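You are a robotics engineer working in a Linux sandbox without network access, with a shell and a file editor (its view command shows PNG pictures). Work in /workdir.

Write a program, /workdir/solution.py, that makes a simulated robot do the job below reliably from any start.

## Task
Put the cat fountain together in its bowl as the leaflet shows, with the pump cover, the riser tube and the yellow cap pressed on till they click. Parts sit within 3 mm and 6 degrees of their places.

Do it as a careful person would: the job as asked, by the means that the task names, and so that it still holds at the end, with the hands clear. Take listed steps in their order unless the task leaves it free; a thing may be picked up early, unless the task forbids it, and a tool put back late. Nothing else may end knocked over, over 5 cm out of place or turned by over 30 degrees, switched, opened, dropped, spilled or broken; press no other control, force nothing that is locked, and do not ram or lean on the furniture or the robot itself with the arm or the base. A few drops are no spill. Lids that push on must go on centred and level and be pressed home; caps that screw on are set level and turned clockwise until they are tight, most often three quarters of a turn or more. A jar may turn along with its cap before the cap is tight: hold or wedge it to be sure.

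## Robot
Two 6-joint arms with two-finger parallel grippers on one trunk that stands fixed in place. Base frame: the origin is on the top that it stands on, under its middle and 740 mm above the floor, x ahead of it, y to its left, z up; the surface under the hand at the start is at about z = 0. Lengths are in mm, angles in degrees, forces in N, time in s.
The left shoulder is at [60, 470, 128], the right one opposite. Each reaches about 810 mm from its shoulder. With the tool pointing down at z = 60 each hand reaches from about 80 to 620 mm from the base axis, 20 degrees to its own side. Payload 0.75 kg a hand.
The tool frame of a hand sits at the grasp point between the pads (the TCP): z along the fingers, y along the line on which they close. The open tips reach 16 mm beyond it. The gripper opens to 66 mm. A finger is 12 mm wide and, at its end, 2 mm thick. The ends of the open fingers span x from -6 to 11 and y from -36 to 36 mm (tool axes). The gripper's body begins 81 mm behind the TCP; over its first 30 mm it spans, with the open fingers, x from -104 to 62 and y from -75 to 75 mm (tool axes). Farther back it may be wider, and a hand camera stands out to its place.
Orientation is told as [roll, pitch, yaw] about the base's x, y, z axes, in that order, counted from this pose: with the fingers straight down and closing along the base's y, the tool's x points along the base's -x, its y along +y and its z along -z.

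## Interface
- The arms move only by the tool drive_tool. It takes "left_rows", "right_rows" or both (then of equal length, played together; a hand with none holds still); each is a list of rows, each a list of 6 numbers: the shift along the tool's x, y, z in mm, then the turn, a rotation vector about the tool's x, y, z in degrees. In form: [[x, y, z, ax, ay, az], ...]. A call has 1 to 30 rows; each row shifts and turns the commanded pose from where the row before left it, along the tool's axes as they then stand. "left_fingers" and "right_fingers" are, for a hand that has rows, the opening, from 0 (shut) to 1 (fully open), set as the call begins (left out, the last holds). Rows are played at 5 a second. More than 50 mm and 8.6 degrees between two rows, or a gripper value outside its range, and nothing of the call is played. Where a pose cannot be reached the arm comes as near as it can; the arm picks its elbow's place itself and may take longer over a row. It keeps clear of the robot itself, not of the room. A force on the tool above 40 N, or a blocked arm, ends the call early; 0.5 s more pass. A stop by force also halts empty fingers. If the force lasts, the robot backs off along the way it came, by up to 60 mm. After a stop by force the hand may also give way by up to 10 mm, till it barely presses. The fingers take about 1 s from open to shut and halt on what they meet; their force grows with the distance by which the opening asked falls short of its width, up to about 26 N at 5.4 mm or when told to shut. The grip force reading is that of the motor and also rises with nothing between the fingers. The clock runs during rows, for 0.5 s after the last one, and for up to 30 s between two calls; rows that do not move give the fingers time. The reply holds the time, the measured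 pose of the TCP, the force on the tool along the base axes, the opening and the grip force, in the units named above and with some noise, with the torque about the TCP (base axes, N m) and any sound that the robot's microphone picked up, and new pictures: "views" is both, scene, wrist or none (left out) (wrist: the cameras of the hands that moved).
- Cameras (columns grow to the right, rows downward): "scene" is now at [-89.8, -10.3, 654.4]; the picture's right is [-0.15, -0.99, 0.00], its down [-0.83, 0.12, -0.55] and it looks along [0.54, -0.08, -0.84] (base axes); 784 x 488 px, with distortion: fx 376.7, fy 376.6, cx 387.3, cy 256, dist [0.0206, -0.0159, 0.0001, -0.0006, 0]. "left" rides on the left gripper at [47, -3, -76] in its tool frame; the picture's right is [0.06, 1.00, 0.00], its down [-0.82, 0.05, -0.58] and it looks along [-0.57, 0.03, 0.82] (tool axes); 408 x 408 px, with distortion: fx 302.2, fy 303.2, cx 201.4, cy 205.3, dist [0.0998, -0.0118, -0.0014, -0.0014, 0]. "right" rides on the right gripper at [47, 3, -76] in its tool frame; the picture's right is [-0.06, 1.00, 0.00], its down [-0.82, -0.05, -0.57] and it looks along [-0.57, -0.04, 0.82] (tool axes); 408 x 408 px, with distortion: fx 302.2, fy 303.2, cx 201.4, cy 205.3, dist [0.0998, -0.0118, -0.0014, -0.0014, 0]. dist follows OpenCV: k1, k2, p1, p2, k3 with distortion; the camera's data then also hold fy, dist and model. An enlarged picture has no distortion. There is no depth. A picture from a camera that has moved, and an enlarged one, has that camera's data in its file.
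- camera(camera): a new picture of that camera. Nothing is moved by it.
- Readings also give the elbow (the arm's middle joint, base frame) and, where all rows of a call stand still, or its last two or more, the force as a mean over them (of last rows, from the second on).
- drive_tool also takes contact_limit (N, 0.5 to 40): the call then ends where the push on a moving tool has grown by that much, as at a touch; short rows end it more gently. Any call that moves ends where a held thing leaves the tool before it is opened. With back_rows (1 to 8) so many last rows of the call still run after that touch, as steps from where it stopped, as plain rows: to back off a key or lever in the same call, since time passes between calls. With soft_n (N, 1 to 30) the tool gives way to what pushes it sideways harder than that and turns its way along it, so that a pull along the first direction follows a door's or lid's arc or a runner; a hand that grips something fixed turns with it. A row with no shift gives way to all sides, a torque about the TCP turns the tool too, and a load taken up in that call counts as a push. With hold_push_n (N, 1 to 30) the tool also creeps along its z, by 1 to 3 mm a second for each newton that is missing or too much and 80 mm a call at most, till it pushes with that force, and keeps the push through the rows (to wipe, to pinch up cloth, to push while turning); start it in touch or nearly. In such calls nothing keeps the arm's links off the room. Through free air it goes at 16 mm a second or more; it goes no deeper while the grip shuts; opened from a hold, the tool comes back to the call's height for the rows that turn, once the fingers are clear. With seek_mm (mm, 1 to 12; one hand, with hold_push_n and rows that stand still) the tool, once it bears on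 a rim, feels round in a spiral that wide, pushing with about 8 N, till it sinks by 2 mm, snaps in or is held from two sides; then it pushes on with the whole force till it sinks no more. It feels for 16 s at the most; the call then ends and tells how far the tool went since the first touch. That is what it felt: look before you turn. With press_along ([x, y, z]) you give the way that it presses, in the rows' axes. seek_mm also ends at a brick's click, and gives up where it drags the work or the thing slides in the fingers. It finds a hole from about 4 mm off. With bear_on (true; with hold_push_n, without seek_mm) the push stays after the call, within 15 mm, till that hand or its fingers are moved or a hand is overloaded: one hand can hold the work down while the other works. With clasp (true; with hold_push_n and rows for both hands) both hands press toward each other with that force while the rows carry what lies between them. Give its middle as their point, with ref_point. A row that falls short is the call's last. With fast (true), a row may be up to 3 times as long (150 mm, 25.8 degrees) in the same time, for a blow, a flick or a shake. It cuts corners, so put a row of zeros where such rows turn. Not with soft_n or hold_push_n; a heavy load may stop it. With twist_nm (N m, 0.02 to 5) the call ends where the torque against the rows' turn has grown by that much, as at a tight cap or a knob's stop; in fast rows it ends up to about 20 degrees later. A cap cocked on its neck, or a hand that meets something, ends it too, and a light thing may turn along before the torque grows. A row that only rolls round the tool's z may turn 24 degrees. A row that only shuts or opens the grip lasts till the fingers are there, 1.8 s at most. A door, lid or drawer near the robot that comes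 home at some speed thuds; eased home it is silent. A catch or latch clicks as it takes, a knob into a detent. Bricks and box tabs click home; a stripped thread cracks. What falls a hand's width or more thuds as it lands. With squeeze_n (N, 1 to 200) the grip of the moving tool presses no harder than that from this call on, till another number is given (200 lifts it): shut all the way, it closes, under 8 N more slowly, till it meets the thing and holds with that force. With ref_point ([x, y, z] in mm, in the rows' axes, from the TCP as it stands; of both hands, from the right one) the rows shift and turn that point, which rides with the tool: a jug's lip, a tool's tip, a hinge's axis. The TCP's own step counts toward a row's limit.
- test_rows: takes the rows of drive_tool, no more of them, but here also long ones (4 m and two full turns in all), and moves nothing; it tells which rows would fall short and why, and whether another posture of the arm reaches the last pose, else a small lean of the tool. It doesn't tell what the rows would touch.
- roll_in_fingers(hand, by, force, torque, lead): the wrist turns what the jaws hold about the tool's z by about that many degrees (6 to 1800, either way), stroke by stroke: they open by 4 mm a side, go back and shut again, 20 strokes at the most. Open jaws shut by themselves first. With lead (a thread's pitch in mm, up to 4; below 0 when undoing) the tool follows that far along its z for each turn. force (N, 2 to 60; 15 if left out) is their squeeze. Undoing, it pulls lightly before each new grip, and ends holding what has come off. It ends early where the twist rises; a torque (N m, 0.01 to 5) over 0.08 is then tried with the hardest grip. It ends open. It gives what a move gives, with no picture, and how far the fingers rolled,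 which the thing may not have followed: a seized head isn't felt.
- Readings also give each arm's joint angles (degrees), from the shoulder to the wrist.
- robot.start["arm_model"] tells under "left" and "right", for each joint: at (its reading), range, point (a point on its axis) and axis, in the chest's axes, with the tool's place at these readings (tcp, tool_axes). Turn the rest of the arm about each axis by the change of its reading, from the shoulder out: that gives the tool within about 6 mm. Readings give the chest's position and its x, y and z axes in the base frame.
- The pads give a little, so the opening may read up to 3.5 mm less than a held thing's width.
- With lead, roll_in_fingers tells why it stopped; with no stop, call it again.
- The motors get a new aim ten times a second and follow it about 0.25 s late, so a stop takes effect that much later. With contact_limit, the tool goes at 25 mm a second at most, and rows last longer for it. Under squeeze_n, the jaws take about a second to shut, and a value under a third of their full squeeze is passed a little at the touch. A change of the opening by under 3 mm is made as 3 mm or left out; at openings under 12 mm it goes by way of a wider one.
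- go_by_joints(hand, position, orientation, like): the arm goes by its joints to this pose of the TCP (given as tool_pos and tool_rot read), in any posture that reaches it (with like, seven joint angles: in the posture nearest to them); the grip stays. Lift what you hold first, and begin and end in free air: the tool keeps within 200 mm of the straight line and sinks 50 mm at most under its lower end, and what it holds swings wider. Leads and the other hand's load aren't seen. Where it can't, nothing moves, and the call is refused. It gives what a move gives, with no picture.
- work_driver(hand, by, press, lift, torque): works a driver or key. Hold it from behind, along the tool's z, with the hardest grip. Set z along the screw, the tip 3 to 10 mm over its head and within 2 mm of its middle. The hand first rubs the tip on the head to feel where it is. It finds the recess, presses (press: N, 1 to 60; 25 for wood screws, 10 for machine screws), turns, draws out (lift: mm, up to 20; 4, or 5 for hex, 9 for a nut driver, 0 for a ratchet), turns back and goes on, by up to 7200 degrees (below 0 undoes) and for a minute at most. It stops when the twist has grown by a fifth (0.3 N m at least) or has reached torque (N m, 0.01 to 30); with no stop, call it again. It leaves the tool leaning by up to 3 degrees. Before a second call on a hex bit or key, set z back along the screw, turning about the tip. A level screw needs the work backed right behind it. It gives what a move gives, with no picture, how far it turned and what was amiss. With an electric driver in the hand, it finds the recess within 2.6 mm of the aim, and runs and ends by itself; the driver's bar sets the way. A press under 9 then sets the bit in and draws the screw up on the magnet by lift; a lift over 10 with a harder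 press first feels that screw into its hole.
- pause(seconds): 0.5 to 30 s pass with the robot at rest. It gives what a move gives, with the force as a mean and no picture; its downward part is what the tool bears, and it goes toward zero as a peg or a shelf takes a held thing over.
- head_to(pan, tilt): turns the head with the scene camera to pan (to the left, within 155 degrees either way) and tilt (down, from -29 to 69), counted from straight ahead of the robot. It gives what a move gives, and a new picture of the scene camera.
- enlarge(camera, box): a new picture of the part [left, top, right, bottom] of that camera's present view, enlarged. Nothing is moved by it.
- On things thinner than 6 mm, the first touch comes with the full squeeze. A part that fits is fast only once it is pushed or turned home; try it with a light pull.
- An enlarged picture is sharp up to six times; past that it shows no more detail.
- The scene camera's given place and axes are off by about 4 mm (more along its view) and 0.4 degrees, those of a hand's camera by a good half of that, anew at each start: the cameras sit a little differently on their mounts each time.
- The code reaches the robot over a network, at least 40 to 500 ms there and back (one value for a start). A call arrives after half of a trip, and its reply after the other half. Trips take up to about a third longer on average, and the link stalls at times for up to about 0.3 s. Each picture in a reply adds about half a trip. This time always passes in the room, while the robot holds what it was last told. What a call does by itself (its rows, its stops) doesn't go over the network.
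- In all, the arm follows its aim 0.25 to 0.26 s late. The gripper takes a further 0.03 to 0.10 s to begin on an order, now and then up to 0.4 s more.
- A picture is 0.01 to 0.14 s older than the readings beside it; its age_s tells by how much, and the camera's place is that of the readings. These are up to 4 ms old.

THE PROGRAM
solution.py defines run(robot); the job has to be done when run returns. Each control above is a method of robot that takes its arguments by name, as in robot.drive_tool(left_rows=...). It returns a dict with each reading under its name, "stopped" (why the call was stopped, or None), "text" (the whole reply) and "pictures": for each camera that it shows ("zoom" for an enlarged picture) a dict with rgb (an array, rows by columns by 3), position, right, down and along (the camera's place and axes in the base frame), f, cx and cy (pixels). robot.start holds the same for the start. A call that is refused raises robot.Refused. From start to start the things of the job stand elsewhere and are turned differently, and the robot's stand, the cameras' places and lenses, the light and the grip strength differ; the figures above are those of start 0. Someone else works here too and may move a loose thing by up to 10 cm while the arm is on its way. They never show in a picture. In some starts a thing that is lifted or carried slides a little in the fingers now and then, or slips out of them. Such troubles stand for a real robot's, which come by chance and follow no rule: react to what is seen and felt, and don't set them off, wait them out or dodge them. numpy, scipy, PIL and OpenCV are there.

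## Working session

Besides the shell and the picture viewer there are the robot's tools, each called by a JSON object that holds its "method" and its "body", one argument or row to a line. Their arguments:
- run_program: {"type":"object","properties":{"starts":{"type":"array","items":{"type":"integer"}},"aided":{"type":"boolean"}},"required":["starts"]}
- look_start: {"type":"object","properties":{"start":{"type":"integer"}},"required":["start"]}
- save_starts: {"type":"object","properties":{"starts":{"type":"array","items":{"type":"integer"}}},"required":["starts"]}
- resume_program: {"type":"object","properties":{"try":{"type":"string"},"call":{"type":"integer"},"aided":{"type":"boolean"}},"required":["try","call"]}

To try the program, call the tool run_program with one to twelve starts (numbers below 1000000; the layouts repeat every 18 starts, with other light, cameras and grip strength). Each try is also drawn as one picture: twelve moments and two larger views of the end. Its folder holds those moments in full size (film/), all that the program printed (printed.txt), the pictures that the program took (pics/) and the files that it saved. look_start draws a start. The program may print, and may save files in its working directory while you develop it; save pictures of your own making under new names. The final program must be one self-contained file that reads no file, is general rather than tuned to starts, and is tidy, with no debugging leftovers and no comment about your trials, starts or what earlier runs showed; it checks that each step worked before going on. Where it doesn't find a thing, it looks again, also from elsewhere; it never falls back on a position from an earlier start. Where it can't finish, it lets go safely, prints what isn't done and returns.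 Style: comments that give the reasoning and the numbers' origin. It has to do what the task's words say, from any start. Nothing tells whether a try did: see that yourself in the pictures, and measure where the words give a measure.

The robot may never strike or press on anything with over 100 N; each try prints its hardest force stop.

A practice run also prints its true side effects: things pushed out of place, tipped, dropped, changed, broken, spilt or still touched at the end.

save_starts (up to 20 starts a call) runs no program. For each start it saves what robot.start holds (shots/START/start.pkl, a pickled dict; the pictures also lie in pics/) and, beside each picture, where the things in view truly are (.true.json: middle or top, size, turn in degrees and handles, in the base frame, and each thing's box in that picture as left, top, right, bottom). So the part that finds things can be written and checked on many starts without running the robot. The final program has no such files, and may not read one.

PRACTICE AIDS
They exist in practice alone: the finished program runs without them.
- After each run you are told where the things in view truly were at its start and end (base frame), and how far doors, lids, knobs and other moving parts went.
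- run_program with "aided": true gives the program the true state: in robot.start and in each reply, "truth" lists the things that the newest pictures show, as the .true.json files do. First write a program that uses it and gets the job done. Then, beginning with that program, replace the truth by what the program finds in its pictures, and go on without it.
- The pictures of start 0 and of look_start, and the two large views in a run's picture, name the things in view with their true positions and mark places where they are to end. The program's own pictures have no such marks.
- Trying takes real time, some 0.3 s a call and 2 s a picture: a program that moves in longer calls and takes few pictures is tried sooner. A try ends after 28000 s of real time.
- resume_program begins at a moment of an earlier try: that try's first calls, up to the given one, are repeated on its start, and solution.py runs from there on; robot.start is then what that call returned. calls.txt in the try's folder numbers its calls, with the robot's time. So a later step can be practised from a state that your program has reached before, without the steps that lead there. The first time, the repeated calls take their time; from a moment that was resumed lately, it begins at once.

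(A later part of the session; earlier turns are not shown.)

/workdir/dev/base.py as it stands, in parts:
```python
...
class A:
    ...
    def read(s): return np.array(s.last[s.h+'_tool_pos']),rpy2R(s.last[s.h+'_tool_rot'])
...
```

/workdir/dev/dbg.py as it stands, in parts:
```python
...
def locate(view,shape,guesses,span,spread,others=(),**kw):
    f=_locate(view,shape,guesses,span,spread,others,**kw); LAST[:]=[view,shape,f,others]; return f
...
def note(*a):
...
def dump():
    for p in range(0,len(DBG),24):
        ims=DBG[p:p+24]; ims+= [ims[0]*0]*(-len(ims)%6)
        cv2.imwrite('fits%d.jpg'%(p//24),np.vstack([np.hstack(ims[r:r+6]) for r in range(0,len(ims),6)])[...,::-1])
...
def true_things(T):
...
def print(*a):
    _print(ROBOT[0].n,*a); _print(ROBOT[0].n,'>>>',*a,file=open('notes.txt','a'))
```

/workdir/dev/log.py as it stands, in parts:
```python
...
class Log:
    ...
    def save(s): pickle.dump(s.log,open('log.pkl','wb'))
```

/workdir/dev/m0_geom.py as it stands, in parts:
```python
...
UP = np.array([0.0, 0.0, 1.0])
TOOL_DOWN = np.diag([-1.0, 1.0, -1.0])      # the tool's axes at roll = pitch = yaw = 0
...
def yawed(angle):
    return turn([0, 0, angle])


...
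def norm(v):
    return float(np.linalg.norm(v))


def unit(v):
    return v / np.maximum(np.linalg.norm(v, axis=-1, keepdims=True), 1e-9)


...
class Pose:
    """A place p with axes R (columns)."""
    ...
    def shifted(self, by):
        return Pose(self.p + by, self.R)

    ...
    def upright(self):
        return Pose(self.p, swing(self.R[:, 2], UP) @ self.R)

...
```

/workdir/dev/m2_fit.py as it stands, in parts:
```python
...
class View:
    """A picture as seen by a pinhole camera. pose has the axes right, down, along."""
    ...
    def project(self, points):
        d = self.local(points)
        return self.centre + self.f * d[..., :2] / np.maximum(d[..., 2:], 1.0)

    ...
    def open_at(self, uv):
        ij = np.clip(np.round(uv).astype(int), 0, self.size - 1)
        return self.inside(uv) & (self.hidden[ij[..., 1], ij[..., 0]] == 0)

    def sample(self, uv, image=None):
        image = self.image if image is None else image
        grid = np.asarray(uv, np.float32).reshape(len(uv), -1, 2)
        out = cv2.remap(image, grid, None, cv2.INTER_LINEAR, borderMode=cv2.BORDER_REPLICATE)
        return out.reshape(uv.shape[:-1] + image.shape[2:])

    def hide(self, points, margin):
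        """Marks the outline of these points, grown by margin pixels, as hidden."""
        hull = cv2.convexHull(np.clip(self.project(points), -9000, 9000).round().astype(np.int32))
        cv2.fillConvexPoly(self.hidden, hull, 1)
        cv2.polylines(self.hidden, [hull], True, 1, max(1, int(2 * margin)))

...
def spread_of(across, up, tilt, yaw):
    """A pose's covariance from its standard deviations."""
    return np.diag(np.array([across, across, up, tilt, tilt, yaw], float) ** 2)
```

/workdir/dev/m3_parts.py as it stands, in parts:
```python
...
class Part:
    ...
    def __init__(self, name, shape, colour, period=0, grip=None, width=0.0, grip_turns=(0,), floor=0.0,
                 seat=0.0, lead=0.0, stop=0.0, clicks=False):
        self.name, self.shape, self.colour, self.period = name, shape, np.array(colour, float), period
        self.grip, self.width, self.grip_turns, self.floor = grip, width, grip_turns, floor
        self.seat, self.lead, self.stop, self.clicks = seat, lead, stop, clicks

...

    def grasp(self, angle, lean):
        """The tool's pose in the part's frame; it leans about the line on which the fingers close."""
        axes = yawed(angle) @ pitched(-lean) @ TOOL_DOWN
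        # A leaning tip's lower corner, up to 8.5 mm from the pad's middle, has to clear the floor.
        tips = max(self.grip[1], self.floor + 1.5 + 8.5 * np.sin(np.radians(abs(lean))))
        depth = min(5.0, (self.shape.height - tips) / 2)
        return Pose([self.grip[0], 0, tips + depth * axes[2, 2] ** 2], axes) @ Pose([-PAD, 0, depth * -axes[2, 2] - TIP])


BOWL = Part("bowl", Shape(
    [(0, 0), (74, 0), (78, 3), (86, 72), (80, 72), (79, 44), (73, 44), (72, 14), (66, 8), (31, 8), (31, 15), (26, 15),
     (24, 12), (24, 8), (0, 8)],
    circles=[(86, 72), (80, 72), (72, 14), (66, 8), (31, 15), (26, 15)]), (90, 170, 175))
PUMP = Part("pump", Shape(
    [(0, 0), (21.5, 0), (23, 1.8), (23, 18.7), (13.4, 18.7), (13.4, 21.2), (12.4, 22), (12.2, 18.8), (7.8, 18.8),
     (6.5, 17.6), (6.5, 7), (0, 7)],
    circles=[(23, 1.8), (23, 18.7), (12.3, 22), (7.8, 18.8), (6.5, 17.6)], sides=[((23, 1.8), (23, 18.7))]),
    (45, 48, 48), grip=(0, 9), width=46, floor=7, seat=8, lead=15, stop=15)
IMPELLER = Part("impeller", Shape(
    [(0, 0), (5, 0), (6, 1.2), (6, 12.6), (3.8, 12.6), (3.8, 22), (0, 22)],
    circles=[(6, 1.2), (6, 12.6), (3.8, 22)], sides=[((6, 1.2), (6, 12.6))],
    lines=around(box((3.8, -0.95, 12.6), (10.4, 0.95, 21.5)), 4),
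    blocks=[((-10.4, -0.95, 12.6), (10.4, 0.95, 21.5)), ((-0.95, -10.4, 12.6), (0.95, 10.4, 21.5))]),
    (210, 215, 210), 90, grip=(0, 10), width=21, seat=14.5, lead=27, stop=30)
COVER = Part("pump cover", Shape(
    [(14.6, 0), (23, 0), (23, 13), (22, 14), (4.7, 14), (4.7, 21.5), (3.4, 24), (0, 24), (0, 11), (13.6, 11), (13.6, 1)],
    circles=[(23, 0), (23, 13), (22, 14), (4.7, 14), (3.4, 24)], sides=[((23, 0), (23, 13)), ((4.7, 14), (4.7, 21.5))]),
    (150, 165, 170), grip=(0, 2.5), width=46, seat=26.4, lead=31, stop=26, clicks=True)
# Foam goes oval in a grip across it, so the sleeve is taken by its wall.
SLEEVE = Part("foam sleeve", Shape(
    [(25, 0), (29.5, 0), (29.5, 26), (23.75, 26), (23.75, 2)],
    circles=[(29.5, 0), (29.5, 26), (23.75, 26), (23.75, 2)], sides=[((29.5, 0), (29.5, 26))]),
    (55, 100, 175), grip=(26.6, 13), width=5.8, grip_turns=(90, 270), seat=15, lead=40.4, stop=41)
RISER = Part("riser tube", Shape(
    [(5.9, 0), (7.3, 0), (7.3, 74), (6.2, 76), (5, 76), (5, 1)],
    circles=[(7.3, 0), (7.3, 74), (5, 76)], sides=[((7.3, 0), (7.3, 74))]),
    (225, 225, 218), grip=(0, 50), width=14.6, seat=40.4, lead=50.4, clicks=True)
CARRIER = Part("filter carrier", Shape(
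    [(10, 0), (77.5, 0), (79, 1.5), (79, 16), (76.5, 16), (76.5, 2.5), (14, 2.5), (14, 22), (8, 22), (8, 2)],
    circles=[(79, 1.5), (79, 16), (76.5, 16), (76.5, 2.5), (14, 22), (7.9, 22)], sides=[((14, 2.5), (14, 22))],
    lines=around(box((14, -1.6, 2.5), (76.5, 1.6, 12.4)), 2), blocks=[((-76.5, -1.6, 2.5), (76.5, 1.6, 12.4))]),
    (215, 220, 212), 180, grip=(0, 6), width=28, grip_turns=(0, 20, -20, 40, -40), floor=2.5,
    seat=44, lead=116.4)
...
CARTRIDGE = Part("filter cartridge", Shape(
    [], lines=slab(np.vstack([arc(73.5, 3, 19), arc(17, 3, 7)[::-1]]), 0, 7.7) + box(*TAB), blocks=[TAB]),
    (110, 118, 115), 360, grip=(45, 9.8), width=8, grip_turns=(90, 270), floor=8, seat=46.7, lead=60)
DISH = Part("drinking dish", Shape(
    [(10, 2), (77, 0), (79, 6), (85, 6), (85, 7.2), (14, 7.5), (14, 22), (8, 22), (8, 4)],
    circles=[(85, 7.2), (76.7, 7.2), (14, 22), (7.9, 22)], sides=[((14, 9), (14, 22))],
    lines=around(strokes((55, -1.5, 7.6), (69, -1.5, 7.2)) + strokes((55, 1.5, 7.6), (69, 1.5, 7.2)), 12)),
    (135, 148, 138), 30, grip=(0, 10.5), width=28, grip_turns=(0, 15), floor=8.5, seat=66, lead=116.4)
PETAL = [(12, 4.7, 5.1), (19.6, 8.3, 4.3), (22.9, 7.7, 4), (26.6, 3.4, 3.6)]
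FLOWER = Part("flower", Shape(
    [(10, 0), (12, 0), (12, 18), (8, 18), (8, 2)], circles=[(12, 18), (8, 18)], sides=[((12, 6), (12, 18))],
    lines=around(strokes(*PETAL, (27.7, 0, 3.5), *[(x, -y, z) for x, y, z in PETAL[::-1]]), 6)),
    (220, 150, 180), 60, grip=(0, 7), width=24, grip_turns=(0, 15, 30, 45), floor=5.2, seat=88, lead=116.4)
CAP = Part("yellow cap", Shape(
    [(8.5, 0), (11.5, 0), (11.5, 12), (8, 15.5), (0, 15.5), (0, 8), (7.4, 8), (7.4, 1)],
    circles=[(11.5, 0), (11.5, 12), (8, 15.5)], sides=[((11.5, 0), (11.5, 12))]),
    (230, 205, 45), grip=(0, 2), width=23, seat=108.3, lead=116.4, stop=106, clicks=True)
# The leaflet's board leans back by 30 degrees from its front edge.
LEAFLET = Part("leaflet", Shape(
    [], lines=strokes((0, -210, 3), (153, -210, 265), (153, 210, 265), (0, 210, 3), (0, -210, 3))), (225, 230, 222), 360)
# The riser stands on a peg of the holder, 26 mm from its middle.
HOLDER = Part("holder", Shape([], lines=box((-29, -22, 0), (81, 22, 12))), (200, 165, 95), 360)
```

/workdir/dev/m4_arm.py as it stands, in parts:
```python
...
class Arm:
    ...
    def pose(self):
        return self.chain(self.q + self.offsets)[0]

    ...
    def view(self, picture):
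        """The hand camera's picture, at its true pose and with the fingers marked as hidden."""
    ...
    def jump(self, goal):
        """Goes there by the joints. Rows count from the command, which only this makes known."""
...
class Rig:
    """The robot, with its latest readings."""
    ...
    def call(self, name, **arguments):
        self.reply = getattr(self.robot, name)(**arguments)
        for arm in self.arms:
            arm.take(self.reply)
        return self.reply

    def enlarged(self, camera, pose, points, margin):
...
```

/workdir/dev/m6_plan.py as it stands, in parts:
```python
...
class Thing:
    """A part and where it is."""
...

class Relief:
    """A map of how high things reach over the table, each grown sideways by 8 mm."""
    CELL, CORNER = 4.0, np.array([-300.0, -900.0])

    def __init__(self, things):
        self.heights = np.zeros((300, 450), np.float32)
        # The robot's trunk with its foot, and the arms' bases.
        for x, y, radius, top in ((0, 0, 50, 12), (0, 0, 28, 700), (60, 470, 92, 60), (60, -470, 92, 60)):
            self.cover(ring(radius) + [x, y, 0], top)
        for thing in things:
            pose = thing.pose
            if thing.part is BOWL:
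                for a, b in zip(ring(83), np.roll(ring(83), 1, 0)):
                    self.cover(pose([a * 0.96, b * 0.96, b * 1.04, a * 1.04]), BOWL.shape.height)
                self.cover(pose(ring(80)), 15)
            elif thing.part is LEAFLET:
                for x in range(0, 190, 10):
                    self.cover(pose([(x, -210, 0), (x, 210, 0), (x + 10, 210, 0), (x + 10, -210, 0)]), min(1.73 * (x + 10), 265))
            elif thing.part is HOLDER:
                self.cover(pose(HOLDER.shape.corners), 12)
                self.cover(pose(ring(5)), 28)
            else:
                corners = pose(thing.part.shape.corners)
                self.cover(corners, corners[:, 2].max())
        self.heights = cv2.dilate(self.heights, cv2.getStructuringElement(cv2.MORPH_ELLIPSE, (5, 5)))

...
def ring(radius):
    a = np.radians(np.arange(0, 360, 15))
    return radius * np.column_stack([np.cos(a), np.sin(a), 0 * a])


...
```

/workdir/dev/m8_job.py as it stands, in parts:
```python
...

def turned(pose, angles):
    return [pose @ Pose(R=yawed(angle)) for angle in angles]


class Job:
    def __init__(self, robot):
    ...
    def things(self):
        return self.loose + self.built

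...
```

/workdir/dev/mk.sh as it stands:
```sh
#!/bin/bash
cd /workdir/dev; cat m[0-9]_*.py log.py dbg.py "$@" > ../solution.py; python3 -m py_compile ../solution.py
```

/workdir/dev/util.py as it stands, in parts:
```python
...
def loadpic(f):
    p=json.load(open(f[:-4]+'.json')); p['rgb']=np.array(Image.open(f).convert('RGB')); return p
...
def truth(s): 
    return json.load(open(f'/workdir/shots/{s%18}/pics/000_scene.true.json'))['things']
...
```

```bash
cd /workdir/dev; cat lib.py util.py c1.py tplan.py last.py; ls ../shots/0 ../shots/0/pics; cat ../shots/0/pics/000_scene.true.json | head -c 1500; ls ../runs
```

```text
import glob
for _f in sorted(glob.glob('/workdir/dev/m[0-9]_*.py')): exec(compile(open(_f).read(),_f,'exec'))
from util import *
def overlay(view,items,size=408,crop=True,gamma=False):
    """items: (shape,pose[,others])"""
    P=[view.project(it[1](visible_edges(view,it[0],it[1],it[2] if len(it)>2 else (),6*1.0)[0])) for it in items]
    al=np.concatenate(P)
    lo,hi=(np.maximum(al.min(0)-20,0),np.minimum(al.max(0)+20,view.size)) if crop and len(al) else (np.zeros(2),view.size)
    k=size/(hi-lo).max(); im=view.rgb.copy()
    if gamma: im=(255*(im/255.)**.6).astype(np.uint8)
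    im[view.hidden>0]=im[view.hidden>0]*0.7+[0,0,60]
    im=cv2.warpAffine(im,np.array([[k,0,-k*lo[0]],[0,k,-k*lo[1]]]),(size,size),flags=cv2.INTER_CUBIC)
    for uv,c in zip(P,[(255,0,0),(0,255,0),(255,0,255),(0,0,255)]*5):
        for u in (uv-lo)*k: cv2.circle(im,tuple(np.round(u*16).astype(int)),16,c,-1,cv2.LINE_AA,4)
    return im
def grid(ims,out='/workdir/pics/a.png',cols=4,labels=None):
    h=max(i.shape[0] for i in ims); w=max(i.shape[1] for i in ims); W=np.zeros((h*((len(ims)+cols-1)//cols),w*min(cols,len(ims)),3),np.uint8)
    for n,i in enumerate(ims):
        i=np.ascontiguousarray(i)
        if labels: cv2.putText(i,str(labels[n]),(3,14),0,0.45,(255,255,255),3); cv2.putText(i,str(labels[n]),(3,14),0,0.45,(200,0,0),1)
        W[(n//cols)*h:(n//cols)*h+i.shape[0],(n%cols)*w:(n%cols)*w+i.shape[1]]=i
    Image.fromarray(W).save(out)
class FakeRobot:
    def __init__(s,start): s.start=start
def rig_of(log,cal=None):
    st=dict(log[0][2]); st['pictures']={c:loadpic(p['file']) for c,p in st['pictures'].items()}
    rig=Rig(FakeRobot(st))
    for n,kw,r in log[1:]:
        if 'left_tool_pos' in r and any(h in r['pictures'] for h in ('left','right')):
            for a in rig.arms: a.take(r)
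    if cal is not None:
        for a,(o,m) in zip(rig.arms,cal): a.offsets=np.array(o); a.mount_error=np.array(m); a.calibrated=True
    return rig
CAL0=[([-1.67,-0.1,-0.01,2.22,2.31,-0.69],[-0.3,-0.7,-0.18,-0.49,-0.25,0.01]),([-0.71,-0.12,-0.01,2.42,0.11,-3.13],[-0.48,-0.75,-0.6,-0.01,0.14,0.04])]
import glob,json,os,pickle,numpy as np
from PIL import Image
np.set_printoptions(suppress=True,precision=2,linewidth=200)
def loadpic(f):
    p=json.load(open(f[:-4]+'.json')); p['rgb']=np.array(Image.open(f).convert('RGB')); return p
def rundir(n): return glob.glob(f'/workdir/runs/{n:03d}_*')[0]
def pic(n,k,cam='*'): return loadpic(glob.glob(rundir(n)+f'/pics/{k:03d}_{cam}.png')[0])
def truth(s): 
    return json.load(open(f'/workdir/shots/{s%18}/pics/000_scene.true.json'))['things']
def loadlog(d):
    """log entries with their pictures' file names attached (matched by order)"""
    if not d.startswith('/'): d='/workdir/runs/'+d
    log=pickle.load(open(d+'/log.pkl','rb'))
    files={}
    for f in sorted(glob.glob(d+'/pics/*.png'),key=lambda f:int(os.path.basename(f).split('_')[0])): files.setdefault(os.path.basename(f)[:-4].split('_')[1],[]).append(f)
    for n,kw,r in log:
        for c,P in r.get('pictures',{}).items():
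            P['file']=files[c].pop(0) if files.get(c) else None
    return log
from lib import *
exec(open('dbg.py').read().replace('_print=print','_print=print\n#').split('_print=print')[0])
spots={BOWL:[(0,0,8),(45,0,8),(83,0,72),(-83,0,72),(0,83,72),(0,-83,72)],PUMP:[(18,0,18),(-18,0,18),(0,18,18),(0,-18,18)],IMPELLER:[(0,0,22)],COVER:[(14,0,14),(-14,0,14),(0,14,14),(0,-14,14)],SLEEVE:[(26.6,0,26),(-26.6,0,26),(0,26.6,26),(0,-26.6,26)],RISER:[(0,0,40),(0,0,50),(0,0,60)],CARRIER:[(20,45,2),(20,-45,2),(-20,45,2),(-20,-45,2)],CARTRIDGE:[(25,45,8),(25,-45,8),(62,0,8)],DISH:[(40,0,7),(-40,0,7),(0,40,7),(0,-40,7)],FLOWER:[(20,0,4),(-20,0,4),(10,17,4),(-10,17,4),(10,-17,4),(-10,-17,4)],CAP:[(0,0,15)],HOLDER:[(25,0,12),(25,12,12),(25,-12,12)],LEAFLET:[(10,y,20) for y in range(-180,180,40)]}
C={p:[] for p in spots}; W=[]
for s in range(36):
    v=View(loadpic(f'/workdir/shots/{s}/pics/000_scene.png')); T=true_things(json.load(open(f'/workdir/shots/{s}/pics/000_scene.true.json'))['things'])
    g=np.stack(np.meshgrid(np.arange(50,400,5.),np.arange(-350,350,5.),[0.],indexing='ij'),-1).reshape(-1,3); uv=v.project(g); wood=np.median(v.sample(uv[v.inside(uv)]),0); W.append(wood)
    for t in T:
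        uv=v.project(t.pose(spots[t.part])); C[t.part].append(np.log(np.median(v.sample(uv),0)/wood))
print(np.array(W).min(0),np.array(W).max(0)); W=np.log(W); print((W[:,0]-W[:,1]).std(),(W[:,2]-W[:,1]).std(),(W[:,0]-W[:,1]).mean(),(W[:,2]-W[:,1]).mean())
for p,c in C.items():
    c=np.array(c); f=np.c_[c.mean(1),c[:,0]-c[:,1],c[:,2]-c[:,1]]
    print('%-18s'%p.name,np.exp(np.median(c,0)),np.median(f,0),np.percentile(f,10,axis=0),np.percentile(f,90,axis=0))
from lib import *
exec(open('dbg.py').read())
import time
log=loadlog('009_start0'); rig=rig_of(log,CAL0); import lib; lib.allowed=lambda p:True
for s in range(18):
    job=Job.__new__(Job); job.rig=rig; T=true_things(truth(s))
    job.built=[t for t in T if t.part is BOWL]; job.loose=[t for t in T if t.part is not BOWL]; row=[]; t0=time.time()
    for part,under in STEPS:
        seats=job.seats(part,job.last(under)); rise = max(part.lead + 20, 130 if job.built[-1].part not in (BOWL, PUMP, IMPELLER, COVER, SLEEVE) else 87) - part.seat
        opts=[(job.plan(t,seats,rise),t) for t in job.loose if t.part is part]
        plan,t=max(opts,key=lambda o:o[0].cost if o[0] else -1)
        row.append('   ----  ' if plan is None else '%s%3d c%-3d'%(plan.arm.hand[0],round(180-plan.grasp.tilt),plan.cost))
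        job.loose.remove(t); job.built.append(Thing(part,plan.goal if plan else seats[0]))
    print('%2d'%s,' '.join(row),round(time.time()-t0))
import sys,glob,cv2,numpy as np
# last.py RUN [n]: the last n fit overlays of a run
d=glob.glob('/workdir/runs/%03d_*'%int(sys.argv[1]))[0]; n=int(sys.argv[2]) if len(sys.argv)>2 else 8; skip=int(sys.argv[3]) if len(sys.argv)>3 else 0
T=[]
for f in sorted(glob.glob(d+'/fits*.jpg'),key=lambda f:int(f.split('fits')[-1][:-4])):
    im=cv2.imread(f)
    for r in range(0,im.shape[0],300):
        for c in range(0,im.shape[1],300):
            t=im[r:r+300,c:c+300]
            if t.mean()>3: T.append(t)
T=T[len(T)-n-skip:len(T)-skip] if len(T)>n+skip else T; k=min(4,len(T)); T+=[T[0]*0]*(-len(T)%k)
cv2.imwrite('/workdir/pics/a.png',np.vstack([np.hstack(T[r:r+k]) for r in range(0,len(T),k)]))
../shots/0:
pics
start.pkl

../shots/0/pics:
000_left.json
000_left.png
000_left.true.json
000_right.json
000_right.png
000_right.true.json
000_scene.json
000_scene.png
000_scene.true.json
{"time_s": 0.0, "things": [{"name": "fountain bowl", "centre": [368.0, -74.0, 36.0], "size": [172.0, 172.0, 72.0], "yaw": -87.0, "tilt": 0, "foot_top_z": [0.0, 72.0], "box": [343, 188, 431, 271]}, {"name": "fountain pump", "centre": [241.0, -288.0, 11.0], "size": [46.0, 46.0, 22.0], "yaw": -16.0, "tilt": 0, "foot_top_z": [0.0, 22.0], "box": [492, 265, 517, 290]}, {"name": "impeller", "centre": [191.0, -210.0, 11.0], "size": [21.0, 21.0, 22.0], "yaw": 10.0, "tilt": 0, "foot_top_z": [0.0, 22.0], "box": [467, 298, 479, 311]}, {"name": "foam sleeve", "centre": [184.0, -106.0, 13.0], "size": [59.0, 59.0, 26.0], "yaw": -62.0, "tilt": 0, "foot_top_z": [0.0, 26.0], "box": [403, 298, 436, 334]}, {"name": "filter carrier", "centre": [437.0, 135.0, 11.0], "size": [158.0,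 158.0, 22.0], "yaw": 111.0, "tilt": 0, "foot_top_z": [0.0, 22.0], "box": [248, 195, 324, 257]}, {"name": "filter cartridge", "centre": [481.0, -553.0, 10.0], "size": [147.0, 70.0, 19.0], "yaw": 11.0, "tilt": 0, "foot_top_z": [0.0, 19.0], "box": [561, 153, 613, 198]}, {"name": "filter cartridge", "centre": [372.0, 339.0, 10.0], "size": [147.0, 70.0, 19.0], "yaw": -84.0, "tilt": 0, "foot_top_z": [0.0, 19.0], "box": [145, 247, 224, 286]}, {"name": "drinking dish", "centre": [426.0, -290.0, 11.0], "size": [170.0, 170.0, 22.0], "yaw": -99.0, "tilt": 0, "foot_top_z": [0.0, 22.0], "box": [441, 179, 517, 238]}, {"name": "fountain flower", "centre": [261.0, -509.0, 9.0], "size": [55.0, 49.0, 18.0], "yaw": -154.0, "tilt": 0, "foo002_start0
003_start0
004_start0
005_start0
006_start1
006_start4
006_start7
007_start2
007_start9
008_start0
009_start0
010_start0
011_start0
012_start0
013_start0
014_start0
015_start0
016_start0
017_start0
018_start0
019_start0
020_start0
020_start1
020_start2
021_start1
022_start0
```

View /workdir/start0/pics/000_scene.png

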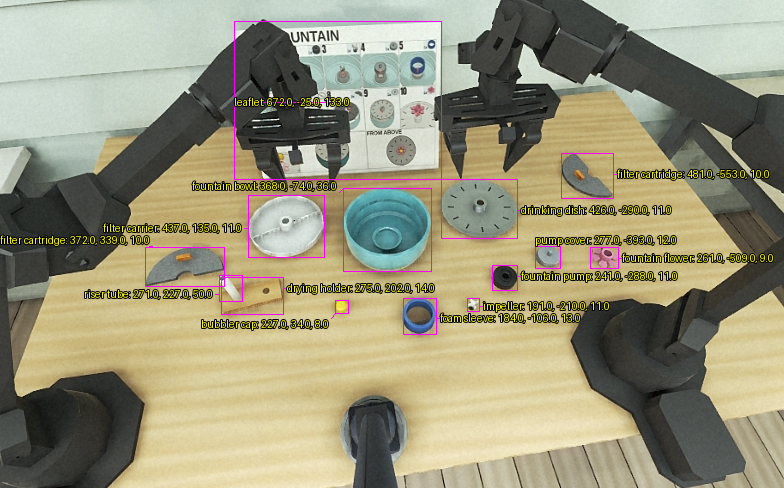

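```bash
cd /workdir/dev; cp m3_parts.py m3_old.txt; python3 - <<'E'
import re
s=open('m3_parts.py').read()
rep={'(90, 170, 175))':'(-0.25, -0.53, 0.30))','(45, 48, 48)':'(-1.17, -0.11, 0.23)','(210, 215, 210)':'(0.09, -0.10, 0.24)','(150, 165, 170)':'(-0.08, -0.15, 0.32)',
'(55, 100, 175), grip=(26.6, 13), width=5.8, grip_turns=(90, 270), seat=15':'(-0.41, -0.38, 0.65), grip=(0, 9), width=59, seat=15','(225, 225, 218)':'(0.25, -0.10, 0.27)','(215, 220, 212)':'(0.25, -0.13, 0.31)','(110, 118, 115)':'(-0.33, -0.14, 0.30)',
'(135, 148, 138)':'(-0.27, -0.18, 0.26)','(220, 150, 180)':'(-0.05, 0.24, 0.42)','(230, 205, 45)':'(-0.18, -0.02, -1.07)','(225, 230, 222)':'(0.14, -0.11, 0.26)','# Foam goes oval in a grip across it, so the sleeve is taken by its wall.\n':''}
for a,b in rep.items():
    assert a in s,a
    s=s.replace(a,b)
open('m3_parts.py','w').write(s)
E
cat > m7_survey.py <<'E'
# ----------------------------------------------------------------------------
# Finding the things on the table
# ----------------------------------------------------------------------------

def table_grid(step):
    """Points over the part of the table that the hands can reach, and a little more."""
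    return np.stack(np.meshgrid(np.arange(-40, 780, step), np.arange(-720, 721, step), [0.0], indexing="ij"), -1)[:, :, 0]


def tones(view):
    """Brightness, redness and blueness of each pixel, as logarithms of its ratio to the table's wood."""
    logs = np.log(view.image + 4.0)
    tone = np.dstack([logs.mean(2), logs[..., 0] - logs[..., 1], logs[..., 2] - logs[..., 1]])
    uv = view.project(table_grid(6.0))
    seen = view.sample(uv[view.open_at(uv)], tone)
    # Wood is reddish and low in blue under any of the cameras' colour casts.
    wood = seen[(seen[:, 1] > 0.02) & (np.abs(seen[:, 2] + 0.35) < 0.2)]
    return tone - np.median(wood if len(wood) else seen, 0)


def likely_places(view, tone, part, rests):
    """Where the part's colour fills its outline and not the surroundings: (merit, pose), the best first."""
    shape = part.shape
    like = np.exp(-0.5 * (((tone - part.colour) / (np.abs(part.colour) * 0.25 + [0.25, 0.05, 0.05])) ** 2).sum(2))
    like = np.where(view.hidden > 0, 0, like).astype(np.float32)
    like[[0, -1]] = like[:, [0, -1]] = 0
    grid = table_grid(np.clip(shape.radius / 5, 3, 12))
    merits = []
    for rest in rests:
        inner, outer = ([view.sample(view.project(grid + point), like) for point in rest(points)] for points in part.spots())
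        merits.append(np.mean(inner, 0) - np.mean(outer, 0))
    best, merit = np.argmax(merits, 0), np.max(merits, 0)
    peaks = np.argwhere((merit == cv2.dilate(merit, np.ones((9, 9), np.uint8))) & (merit > 0.1))
    return sorted(((merit[i, j], rests[best[i, j]].shifted(grid[i, j])) for i, j in peaks), key=lambda peak: -peak[0])
E
cat >> m3_parts.py <<'E'
E
python3 - <<'E'
s=open('/workdir/dev/m3_parts.py').read()
s=s.replace('''    def grasp(self, angle, lean):''','''    def spots(self):
        """Points within the part and points beside it, at which its colour is looked for."""
        shape = self.shape
        out = np.unique(shape.corners.round(), axis=0) - shape.middle
        out = out[np.random.default_rng(0).permutation(len(out))[:16]]
        rim = shape.corners[cv2.convexHull(shape.corners[:, :2].astype(np.float32), returnPoints=False)[:, 0]]
        rim = (rim[::len(rim) // 12 + 1] - shape.middle) * [1, 1, 0]
        return shape.middle + np.vstack([0.85 * out, 0.55 * out]), shape.middle + rim + 14 * unit(rim)

    def grasp(self, angle, lean):''')
open('/workdir/dev/m3_parts.py','w').write(s)
E
cat > s1.py <<'E'
from lib import *
exec(open('dbg.py').read().split('_print=print')[0])
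import time,sys
res={}
for s in range(0,36):
    v=View(loadpic(f'/workdir/shots/{s}/pics/000_scene.png')); T=true_things(json.load(open(f'/workdir/shots/{s}/pics/000_scene.true.json'))['things'])
    tone=tones(v); t0=time.time()
    for part in (BOWL,CARRIER,DISH,CARTRIDGE,SLEEVE,PUMP,COVER,FLOWER,CAP,RISER,IMPELLER):
        rests=[Pose(UP*(12 if part is RISER else 0),yawed(a)) for a in (range(0,360,20) if part is CARTRIDGE else [0])]
        L=likely_places(v,tone,part,rests)
        for t in T:
            if t.part is part:
                k=next((k for k,(m,p) in enumerate(L) if norm(p(part.shape.middle)-t.pose(part.shape.middle))<10+0.2*part.shape.radius),None)
                res.setdefault(part.name,[]).append('-' if k is None else '%d:%d'%(k,L[k][0]*100))
        for t in T:
            if t.part is part: v.hide(t.pose(part.shape.corners),3)
print(time.time()-t0)
for k,r in res.items(): print(k,' '.join(r))
E
time python3 s1.py
```

```text
Traceback (most recent call last):
  File "/workdir/dev/s1.py", line 7, in <module>
    tone=tones(v); t0=time.time()
  File "/workdir/dev/m7_survey.py", line 15, in tones
    seen = view.sample(uv[view.open_at(uv)], tone)
  File "/workdir/dev/m2_fit.py", line 61, in sample
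    out = cv2.remap(image, grid, None, cv2.INTER_LINEAR, borderMode=cv2.BORDER_REPLICATE)
cv2.error: OpenCV(4.12.0) /io/opencv/modules/imgproc/src/imgwarp.cpp:1713: error: (-215:Assertion failed) dst.cols < SHRT_MAX && dst.rows < SHRT_MAX && src.cols < SHRT_MAX && src.rows < SHRT_MAX in function 'remap'


real	0m1.807s
user	0m1.789s
sys	0m0.177s
```

```bash
cd /workdir/dev; sed -i 's/uv = view.project(table_grid(6.0))/uv = view.project(table_grid(8.0))/' m7_survey.py; time python3 s1.py
```

```text
1.117933750152588
bowl 0:37 0:39 - 0:31 0:31 0:38 0:51 - 0:37 0:30 0:37 0:34 0:32 - 0:42 - 0:37 0:40 0:46 0:48 - - 0:33 - - 0:38 0:42 - 0:41 1:28 - - 0:44 0:38 - 0:48
filter carrier 0:90 0:96 0:90 0:82 0:83 0:92 0:92 0:85 0:87 0:84 0:89 0:88 0:77 0:94 0:93 0:91 0:89 0:91 0:89 0:93 0:91 0:88 0:88 0:94 0:91 0:84 0:90 0:87 0:95 0:86 0:81 0:87 0:95 0:85 0:76 0:94
drinking dish 0:88 0:90 0:82 0:75 0:79 0:89 0:89 0:73 - 0:80 0:79 0:85 0:83 0:87 0:85 0:92 0:83 0:83 0:85 0:92 0:92 0:89 0:79 0:83 0:84 0:84 0:86 0:85 0:90 0:82 0:75 0:85 0:85 0:86 0:81 0:87
filter cartridge 1:80 0:86 1:77 0:80 1:76 0:77 1:71 0:77 1:76 0:84 0:80 1:72 1:81 0:95 0:80 1:77 1:80 0:85 - 0:80 3:58 0:80 0:78 - 1:72 0:78 1:82 0:86 1:71 0:89 1:81 0:82 0:82 1:80 1:75 0:92 1:73 0:76 1:83 0:83 1:76 0:82 1:81 0:84 1:76 0:77 0:76 - 1:73 0:84 0:86 1:81 1:80 0:81 1:82 - 1:74 0:83 1:73 2:71 1:68 0:74 1:69 0:82 4:62 0:85 1:78 0:81 - 0:79 1:77 0:81
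foam sleeve 0:36 0:30 0:27 0:25 0:32 0:36 0:30 0:21 0:24 0:23 0:27 0:31 0:25 0:34 0:35 0:29 0:28 0:31 0:35 0:33 0:34 0:28 0:31 0:40 0:28 0:24 0:32 0:28 0:33 0:31 0:21 0:33 0:39 0:31 0:23 0:33
pump 8:52 9:53 10:42 52:27 27:34 2:53 5:61 14:38 - 13:42 22:36 25:33 - - 5:46 3:56 21:38 5:50 - 4:64 - 24:37 - 1:59 17:38 16:44 5:56 - 4:57 21:40 41:26 5:55 - 18:35 - 5:49
pump cover 0:86 0:81 0:70 0:64 1:62 0:85 0:88 0:77 0:83 0:72 0:75 0:76 1:71 0:80 0:86 0:88 0:72 0:84 0:87 0:88 0:76 0:77 1:66 0:83 0:73 0:85 0:92 0:90 0:89 0:73 0:68 0:73 - 0:84 - 0:87
flower 0:56 0:57 0:52 - 0:55 - - 1:51 - - 0:54 0:56 0:53 0:65 - - 0:52 0:66 0:60 0:65 - 0:52 0:51 - - 0:48 0:59 - 0:64 0:50 1:46 0:56 0:69 0:55 0:50 0:62
yellow cap 0:58 0:61 0:69 0:79 0:61 - 0:70 0:59 - 0:62 0:70 - 0:59 0:59 0:62 0:62 0:68 0:76 0:32 0:56 - 0:72 0:66 0:62 0:72 0:60 0:67 - 0:70 0:68 - 0:60 0:71 0:61 0:61 0:63
riser tube 0:76 0:74 0:74 0:73 0:66 0:82 1:67 1:56 0:78 0:75 0:82 - 0:68 0:73 0:77 0:67 0:77 0:78 - 0:71 0:79 0:73 0:68 0:72 0:72 2:67 0:82 - 0:81 0:68 - 0:76 2:80 0:57 0:68 0:82
impeller 3:63 0:61 - 5:46 7:44 - 3:63 2:49 9:49 0:63 4:57 2:55 2:60 11:45 2:58 1:69 - 1:63 4:58 7:65 - 2:55 18:41 0:71 1:59 15:45 5:56 - 4:61 2:50 4:53 7:50 - 3:53 - 6:59
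real	0m41.484s
user	0m42.776s
sys	0m1.145s
```

```bash
cd /workdir/dev; ls ../runs/020_start2/pics | head -12; python3 - <<'E'
from lib import *
import glob
ims=[]
for r in ('020_start1','020_start2'):
    f=sorted(glob.glob(f'/workdir/runs/{r}/pics/*scene.png'))[1]; ims.append(loadpic(f)['rgb'])
grid(ims,cols=1)
E
```

```text
000_left.json
000_left.png
000_right.json
000_right.png
000_scene.json
000_scene.png
003_scene.json
003_scene.png
004_right.json
004_right.png
005_right.json
005_right.png
```

View /workdir/pics/a.png

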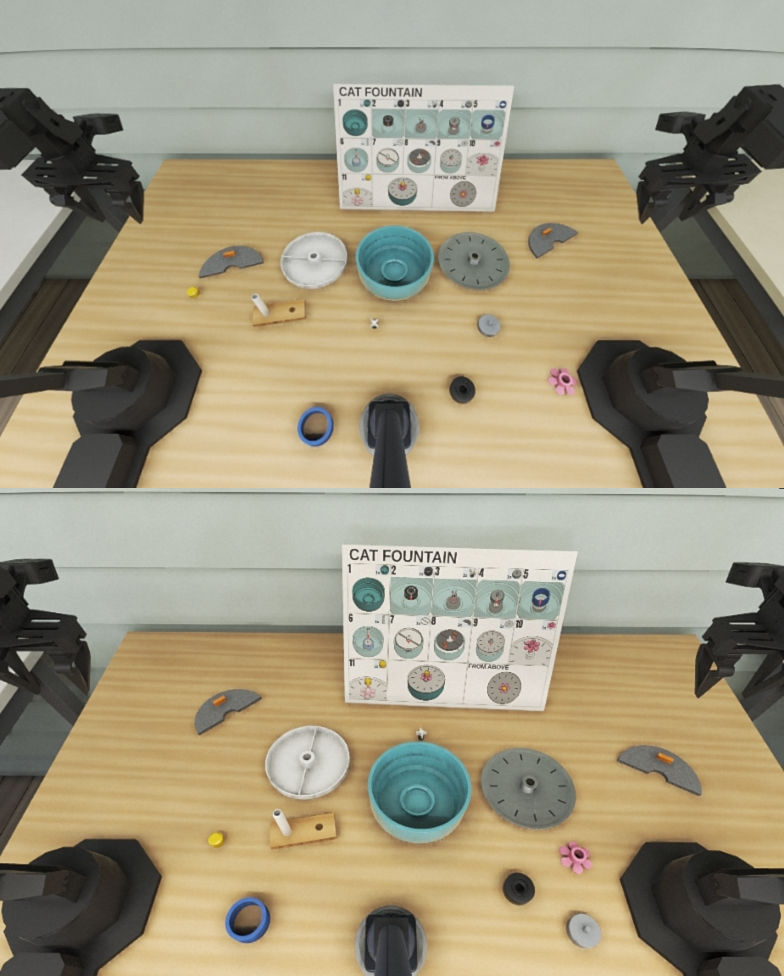

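```bash
cd /workdir/dev; python3 - <<'E'
from lib import *
exec(open('dbg.py').read().split('_print=print')[0])
for s in range(18):
    T=true_things(truth(s)); b=[t for t in T if t.part is BOWL][0]; l=[t for t in T if t.part is LEAFLET][0]
    L=[t for t in T if t.part not in (LEAFLET,HOLDER)]
    gap=min((cv2.pointPolygonTest(cv2.convexHull(a.pose(a.part.shape.corners)[:,:2].astype(np.float32)),tuple(map(float,p[:2])),True)*-1,a.part.name,c.part.name) for a in T if a.part is not LEAFLET for c in L if c is not a and not (a.part is HOLDER and c.part is RISER) for p in c.pose(c.part.shape.corners))
    print(s,b.pose.p,l.pose.p-b.pose.p,round(l.pose.yaw),'gap %.0f %s %s'%gap)
E
python3 -c "
import json,glob
for f in glob.glob('/workdir/runs/00[2-7]*/pics/*zoom.json')[:400]:
    j=json.load(open(f))
    if j['position'][2]>600: print(f,j); break
"
```

```text
0 [368. -74.   0.] [207.74  55.73   0.  ] -4 gap 54 drinking dish bowl
1 [331. -12.   0.] [198.51 -64.32   0.  ] -1 gap 26 bowl drinking dish
2 [236. -47.   0.] [223.63 -64.95   0.  ] -3 gap 33 drinking dish flower
3 [325. -66.   0.] [156.5 124.    0. ] 0 gap 23 bowl drinking dish
4 [285. -48.   0.] [196.5  47.    0. ] 0 gap 24 filter cartridge drinking dish
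5 [ 384. -104.    0.] [138.5  89.    0. ] 0 gap 36 holder filter carrier
6 [278. -58.   0.] [147.5 -37.    0. ] 0 gap 31 drinking dish bowl
7 [261.   6.   0.] [177.56 -26.37   0.  ] 2 gap 27 holder filter carrier
8 [377.   8.   0.] [171.87  -3.59   0.  ] -5 gap 40 holder filter carrier
9 [310. -51.   0.] [203.03 -83.09   0.  ] 6 gap 25 bowl flower
10 [358. -64.   0.] [210.56 102.63   0.  ] 2 gap 49 holder filter carrier
11 [ 306. -116.    0.] [247.69 -82.1    0.  ] 9 gap 29 drinking dish flower
12 [ 317. -102.    0.] [ 247.03 -114.09    0.  ] 6 gap 32 filter cartridge yellow cap
13 [ 329. -148.    0.] [184.51 -76.68   0.  ] 1 gap 36 pump cover flower
14 [401. -11.   0.] [121.56 116.63   0.  ] 2 gap 24 bowl drinking dish
15 [ 322. -150.    0.] [193.22  50.76   0.  ] -7 gap 42 holder yellow cap
16 [ 360. -100.    0.] [200.03 -83.09   0.  ] 6 gap 37 bowl impeller
17 [ 365. -100.    0.] [175.51  -9.68   0.  ] 1 gap 41 holder filter carrier
/workdir/runs/003_start0/pics/007_zoom.json {'position': [-74.1, -2.9, 677.4], 'right': [-0.0337, -0.9994, 0.0], 'down': [-0.6431, 0.0217, -0.7655], 'along': [0.765, -0.0258, -0.6435], 'f': 2246.4, 'cx': 107.7, 'cy': 589.7, 'age_s': 0.052}
```

```bash
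cd /workdir/dev; cat > m7_survey.py <<'E'
# ----------------------------------------------------------------------------
# Finding the things on the table
# ----------------------------------------------------------------------------

class Head:
    """The scene camera. Its tilt of 55 degrees shows all of the table that the hands reach."""

    def __init__(self, rig):
        self.rig, self.told, self.error = rig, None, np.zeros(3)

    def look(self, points=None, margin=10.0):
        if points is None:
            view = View(self.rig.call("head_to", pan=0, tilt=55)["pictures"]["scene"])
            self.told = view.pose
        else:
            view = View(self.rig.enlarged("scene", self.told.shifted(self.error), points, margin))
        view.pose = view.pose.shifted(self.error)
        return view


def table_grid(step):
    """Points over the part of the table that the hands can reach, and a little more."""
    return np.stack(np.meshgrid(np.arange(-60, 780, step), np.arange(-720, 721, step), [0.0], indexing="ij"), -1)[:, :, 0]


def tones(view):
    """Brightness, redness and blueness of each pixel, as logarithms of its ratio to the table's wood."""
    logs = np.log(view.image + 4.0)
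    tone = np.dstack([logs.mean(2), logs[..., 0] - logs[..., 1], logs[..., 2] - logs[..., 1]])
    uv = view.project(table_grid(8.0))
    seen = view.sample(uv[view.open_at(uv)], tone)
    # Wood is reddish and low in blue under any of the cameras' colour casts.
    wood = seen[(seen[:, 1] > 0.02) & (np.abs(seen[:, 2] + 0.35) < 0.2)]
    return tone - np.median(wood if len(wood) else seen, 0)


def likeness(view, tone, colour, unknown):
    """How like the colour each pixel is, from 0 to 1. Shade changes brightness far more than hue."""
    like = np.exp(-0.5 * (((tone - colour) / (0.3 * np.abs(colour) + [0.3, 0.05, 0.05])) ** 2).sum(2)).astype(np.float32)
    like[view.hidden > 0] = like[[0, -1]] = like[:, [0, -1]] = unknown
    return like


def likely_places(view, tone, part):
    """Poses at which the part's outline is filled with its colour and has wood round it, the best first."""
    own, wood = likeness(view, tone, part.colour, 0.0), likeness(view, tone, np.zeros(3), 0.5)
    grid = table_grid(np.clip(part.shape.radius / 5, 3, 12))
    rests = turned(Pose(UP * part.rest), range(0, 360, 20) if part is CARTRIDGE else [0])
    merits = []
    for rest in rests:
        inner, outer = (np.mean([view.sample(view.project(grid + point), like) for point in rest(points)], 0)
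                        for points, like in zip(part.spots(), (own, wood)))
        merits.append(inner * outer)
    best, merit = np.argmax(merits, 0), np.max(merits, 0)
    peaks = np.argwhere((merit == cv2.dilate(merit, np.ones((9, 9), np.uint8))) & (merit > 0.08))
    peaks = peaks[np.argsort(-merit[tuple(peaks.T)])]
    note("places", part.name, merit[tuple(peaks.T)][:5] * 100)
    return [rests[best[i, j]].shifted(grid[i, j]) for i, j in peaks]


def confirm(eye, part, place, known):
    """The fit of the part near place in an enlarged picture."""
    span = 10 + 0.15 * part.shape.radius
    view = eye.look(place(part.shape.corners), span + 5)
    # Steps of turn move the part's rim by about 4 mm.
    step = max(3.0, 230 / part.shape.radius)
    angles = np.arange(-21, 22, step) if part is CARTRIDGE else np.arange(0, part.period or 1, step)
    others = [thing.solid for thing in known if thing.part is BOWL]
    return locate(view, part.shape, turned(place, angles), span, spread_of(5, 1, 0.3, 5 if part.period else 0.01), others)


def find_leaflet(view, bowl):
    """The leaflet stands somewhere behind the bowl and faces the robot."""
    guesses = [Pose(bowl.pose.p + [x, y, 0], yawed(angle))
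               for x in range(110, 300, 30) for y in range(-150, 151, 60) for angle in range(-15, 16, 3)]
    fit = locate(view, LEAFLET.shape, guesses, 35, spread_of(20, 2, 0.5, 4), [bowl.solid], tries=12)
    note("leaflet", fit, fit.pose.p, round(fit.pose.yaw))
    return [Thing(LEAFLET, fit.pose.upright())] if fit.share > 0.25 else []


def search(eye, wanted, known):
    """The wanted parts that a camera shows among the known things. Large ones have to come first."""
    view = eye.look()
    for (x, y, radius, top) in ROBOT_BODY:
        view.hide(np.vstack([ring(radius), ring(radius) + UP * top]) + [x, y, 0], 2)
    tone, found = tones(view), []
    for part in wanted:
        for thing in known + found:
            view.hide(thing.pose(thing.part.shape.corners), 2)
        for place in likely_places(view, tone, part)[:3]:
            fit = confirm(eye, part, place, known + found)
            note("confirm", part.name, fit, place, fit.pose.p, round(fit.pose.yaw))
            if fit.share > 0.35:
                found.append(Thing(part, fit.pose.upright()))
                if part is BOWL:
                    found += find_leaflet(view, found[-1])
                break
    return found
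E
python3 - <<'E'
s=open('/workdir/dev/m6_plan.py').read()
s=s.replace('''        # The robot's trunk with its foot, and the arms' bases.
        for x, y, radius, top in ((0, 0, 50, 12), (0, 0, 28, 700), (60, 470, 92, 60), (60, -470, 92, 60)):
''','''        for x, y, radius, top in ROBOT_BODY:
''')
s=s.replace('''class Relief:''','''# The trunk's foot, the trunk and the arms' bases: x, y, radius and height.
ROBOT_BODY = ((0, 0, 50, 12), (0, 0, 28, 500), (60, 470, 92, 60), (60, -470, 92, 60))


class Relief:''')
open('/workdir/dev/m6_plan.py','w').write(s)
s=open('/workdir/dev/m3_parts.py').read()
s=s.replace('seat=0.0, lead=0.0, stop=0.0, clicks=False):','rest=0.0, seat=0.0, lead=0.0, stop=0.0, clicks=False):').replace('self.seat, self.lead, self.stop, self.clicks = seat, lead, stop, clicks','self.rest, self.seat, self.lead, self.stop, self.clicks = rest, seat, lead, stop, clicks').replace('width=14.6, seat','width=14.6, rest=12, seat')
open('/workdir/dev/m3_parts.py','w').write(s)
s=open('/workdir/dev/m8_job.py').read()
t='''def turned(pose, angles):
    return [pose @ Pose(R=yawed(angle)) for angle in angles]


'''
s=s.replace(t,''); open('/workdir/dev/m8_job.py','w').write(s)
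open('/workdir/dev/m0_geom.py','a').write(t)
E
cat > e12.py <<'E'
def run(robot):
    robot=ROBOT[0]=Log(robot)
    try:
        rig=Rig(robot)
        for a in rig.arms: a.jump(Pose(a.shoulder+[240,0,110],TOOL_DOWN))
        head=Head(rig)
        found=search(head,[BOWL,CARRIER,DISH,CARTRIDGE,CARTRIDGE,SLEEVE,PUMP,COVER,FLOWER,CAP,RISER,IMPELLER],[])
        pickle.dump([(t.part.name,t.pose.p,t.pose.yaw) for t in found],open('found.pkl','wb'))
    finally: robot.save(); dump()
E
./mk.sh e12.py; tail -5 m0_geom.py
```

```text
def turned(pose, angles):
    return [pose @ Pose(R=yawed(angle)) for angle in angles]
```

{"method": "run_program", "body": {
  "starts": [16,9,5]
}}

```text
start 16: the program ran to its end; ended at 14 s after 19 calls; force stops 0; side effects: none; picture: runs/024_start16/film.png
truly, at the start (base frame, mm): fountain bowl middle [360.0, -100.0, 36.0], turned -90.0 degrees; fountain pump middle [201.0, -100.0, 11.0], turned 65.0 degrees; impeller middle [492.0, -103.0, 11.0], turned 59.0 degrees; foam sleeve middle [98.0, 70.0, 13.0], turned 74.0 degrees; filter carrier middle [404.0, 114.0, 11.0], turned -86.0 degrees; filter cartridge middle [515.0, -556.0, 10.0], turned 96.0 degrees; filter cartridge middle [421.0, 343.0, 10.0], turned -105.0 degrees; drinking dish middle [361.0, -323.0, 11.0], turned -83.0 degrees; fountain flower middle [355.0, -495.0, 9.0], turned -27.0 degrees; pump cover middle [151.0, -229.0, 12.0], turned 139.0 degrees; riser tube middle [264.0, 174.0, 50.0], turned -92.0 degrees; bubbler cap middle [217.0, -20.0, 8.0], turned -111.0 degrees; drying holder middle [263.0, 148.0, 14.0], turned -92.0 degrees; leaflet middle [656.0, -173.0, 133.0], turned -84.0 degrees
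truly, at the end (base frame, mm): fountain bowl middle [360.0, -100.0, 36.0], turned -90.0 degrees; fountain pump middle [201.0, -100.0, 11.0], turned 65.0 degrees; foam sleeve middle [98.0, 70.0, 13.0], turned 74.0 degrees; filter carrier middle [404.0, 114.0, 11.0], turned -86.0 degrees; filter cartridge middle [515.0, -556.0, 10.0], turned 96.0 degrees; filter cartridge middle [421.0, 343.0, 10.0], turned -105.0 degrees; drinking dish middle [361.0, -323.0, 11.0], turned -83.0 degrees; fountain flower middle [355.0, -495.0, 9.0], turned -27.0 degrees; pump cover middle [151.0, -229.0, 12.0], turned 139.0 degrees; riser tube middle [264.0, 174.0, 50.0], turned -92.0 degrees; bubbler cap middle [217.0, -20.0, 8.0], turned -111.0 degrees; drying holder middle [263.0, 148.0, 14.0], turned -92.0 degrees

start 9: the program ran to its end; ended at 11 s after 19 calls; force stops 0; side effects: none; picture: runs/024_start9/film.png
truly, at the start (base frame, mm): fountain bowl middle [310.0, -51.0, 36.0], turned -89.0 degrees; fountain pump middle [211.0, -278.0, 11.0], turned 88.0 degrees; impeller middle [151.0, 366.0, 11.0], turned -60.0 degrees; foam sleeve middle [35.0, 107.0, 13.0], turned 74.0 degrees; filter carrier middle [383.0, 136.0, 11.0], turned -89.0 degrees; filter cartridge middle [424.0, -465.0, 10.0], turned -158.0 degrees; filter cartridge middle [406.0, 310.0, 10.0], turned 9.0 degrees; drinking dish middle [347.0, -246.0, 11.0], turned -88.0 degrees; fountain flower middle [448.0, -59.0, 9.0], turned -2.0 degrees; pump cover middle [287.0, -383.0, 12.0], turned 127.0 degrees; riser tube middle [228.0, 221.0, 50.0], turned -116.0 degrees; bubbler cap middle [389.0, 446.0, 8.0], turned 117.0 degrees; drying holder middle [216.0, 198.0, 14.0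], turned -116.0 degrees; leaflet middle [609.0, -124.0, 133.0], turned -84.0 degrees
truly, at the end (base frame, mm): fountain bowl middle [310.0, -51.0, 36.0], turned -89.0 degrees; fountain pump middle [211.0, -278.0, 11.0], turned 88.0 degrees; impeller middle [151.0, 366.0, 11.0], turned -60.0 degrees; foam sleeve middle [35.0, 107.0, 13.0], turned 74.0 degrees; filter carrier middle [383.0, 136.0, 11.0], turned -89.0 degrees; filter cartridge middle [424.0, -465.0, 10.0], turned -158.0 degrees; filter cartridge middle [406.0, 310.0, 10.0], turned 9.0 degrees; drinking dish middle [347.0, -246.0, 11.0], turned -88.0 degrees; fountain flower middle [448.0, -59.0, 9.0], turned -2.0 degrees; pump cover middle [287.0, -383.0, 12.0], turned 127.0 degrees; riser tube middle [228.0, 221.0, 50.0], turned -116.0 degrees; bubbler cap middle [389.0, 446.0, 8.0], turned 117.0 degrees; drying holder middle [216.0, 198.0, 14.0], turned -116.0 degrees

start 5: the program ran to its end; ended at 19 s after 19 calls; force stops 0; side effects: none; picture: runs/024_start5/film.png
truly, at the start (base frame, mm): fountain bowl middle [384.0, -104.0, 36.0], turned -87.0 degrees; fountain pump middle [214.0, -172.0, 11.0], turned -177.0 degrees; impeller middle [359.0, 259.0, 11.0], turned 177.0 degrees; foam sleeve middle [236.0, -56.0, 13.0], turned 134.0 degrees; filter carrier middle [392.0, 105.0, 11.0], turned -75.0 degrees; filter cartridge middle [335.0, -533.0, 10.0], turned -55.0 degrees; filter cartridge middle [545.0, 310.0, 10.0], turned -39.0 degrees; drinking dish middle [423.0, -327.0, 11.0], turned -90.0 degrees; fountain flower middle [592.0, -345.0, 9.0], turned 175.0 degrees; pump cover middle [154.0, -291.0, 12.0], turned 120.0 degrees; riser tube middle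 [238.0, 151.0, 50.0], turned -75.0 degrees; bubbler cap middle [227.0, 381.0, 8.0], turned -142.0 degrees; drying holder middle [245.0, 126.0, 14.0], turned -75.0 degrees; leaflet middle [619.0, -15.0, 133.0], turned -90.0 degrees
truly, at the end (base frame, mm): fountain bowl middle [384.0, -104.0, 36.0], turned -87.0 degrees; fountain pump middle [214.0, -172.0, 11.0], turned -177.0 degrees; impeller middle [359.0, 259.0, 11.0], turned 177.0 degrees; foam sleeve middle [236.0, -56.0, 13.0], turned 134.0 degrees; filter carrier middle [392.0, 105.0, 11.0], turned -75.0 degrees; filter cartridge middle [335.0, -533.0, 10.0], turned -55.0 degrees; filter cartridge middle [545.0, 310.0, 10.0], turned -39.0 degrees; drinking dish middle [423.0, -327.0, 11.0], turned -90.0 degrees; fountain flower middle [592.0, -345.0, 9.0], turned 175.0 degrees; pump cover middle [154.0, -291.0, 12.0], turned 120.0 degrees; riser tube middle [238.0, 151.0, 50.0], turned -75.0 degrees; bubbler cap middle [227.0, 381.0, 8.0], turned -142.0 degrees; drying holder middle [245.0, 126.0, 14.0], turned -75.0 degrees
```

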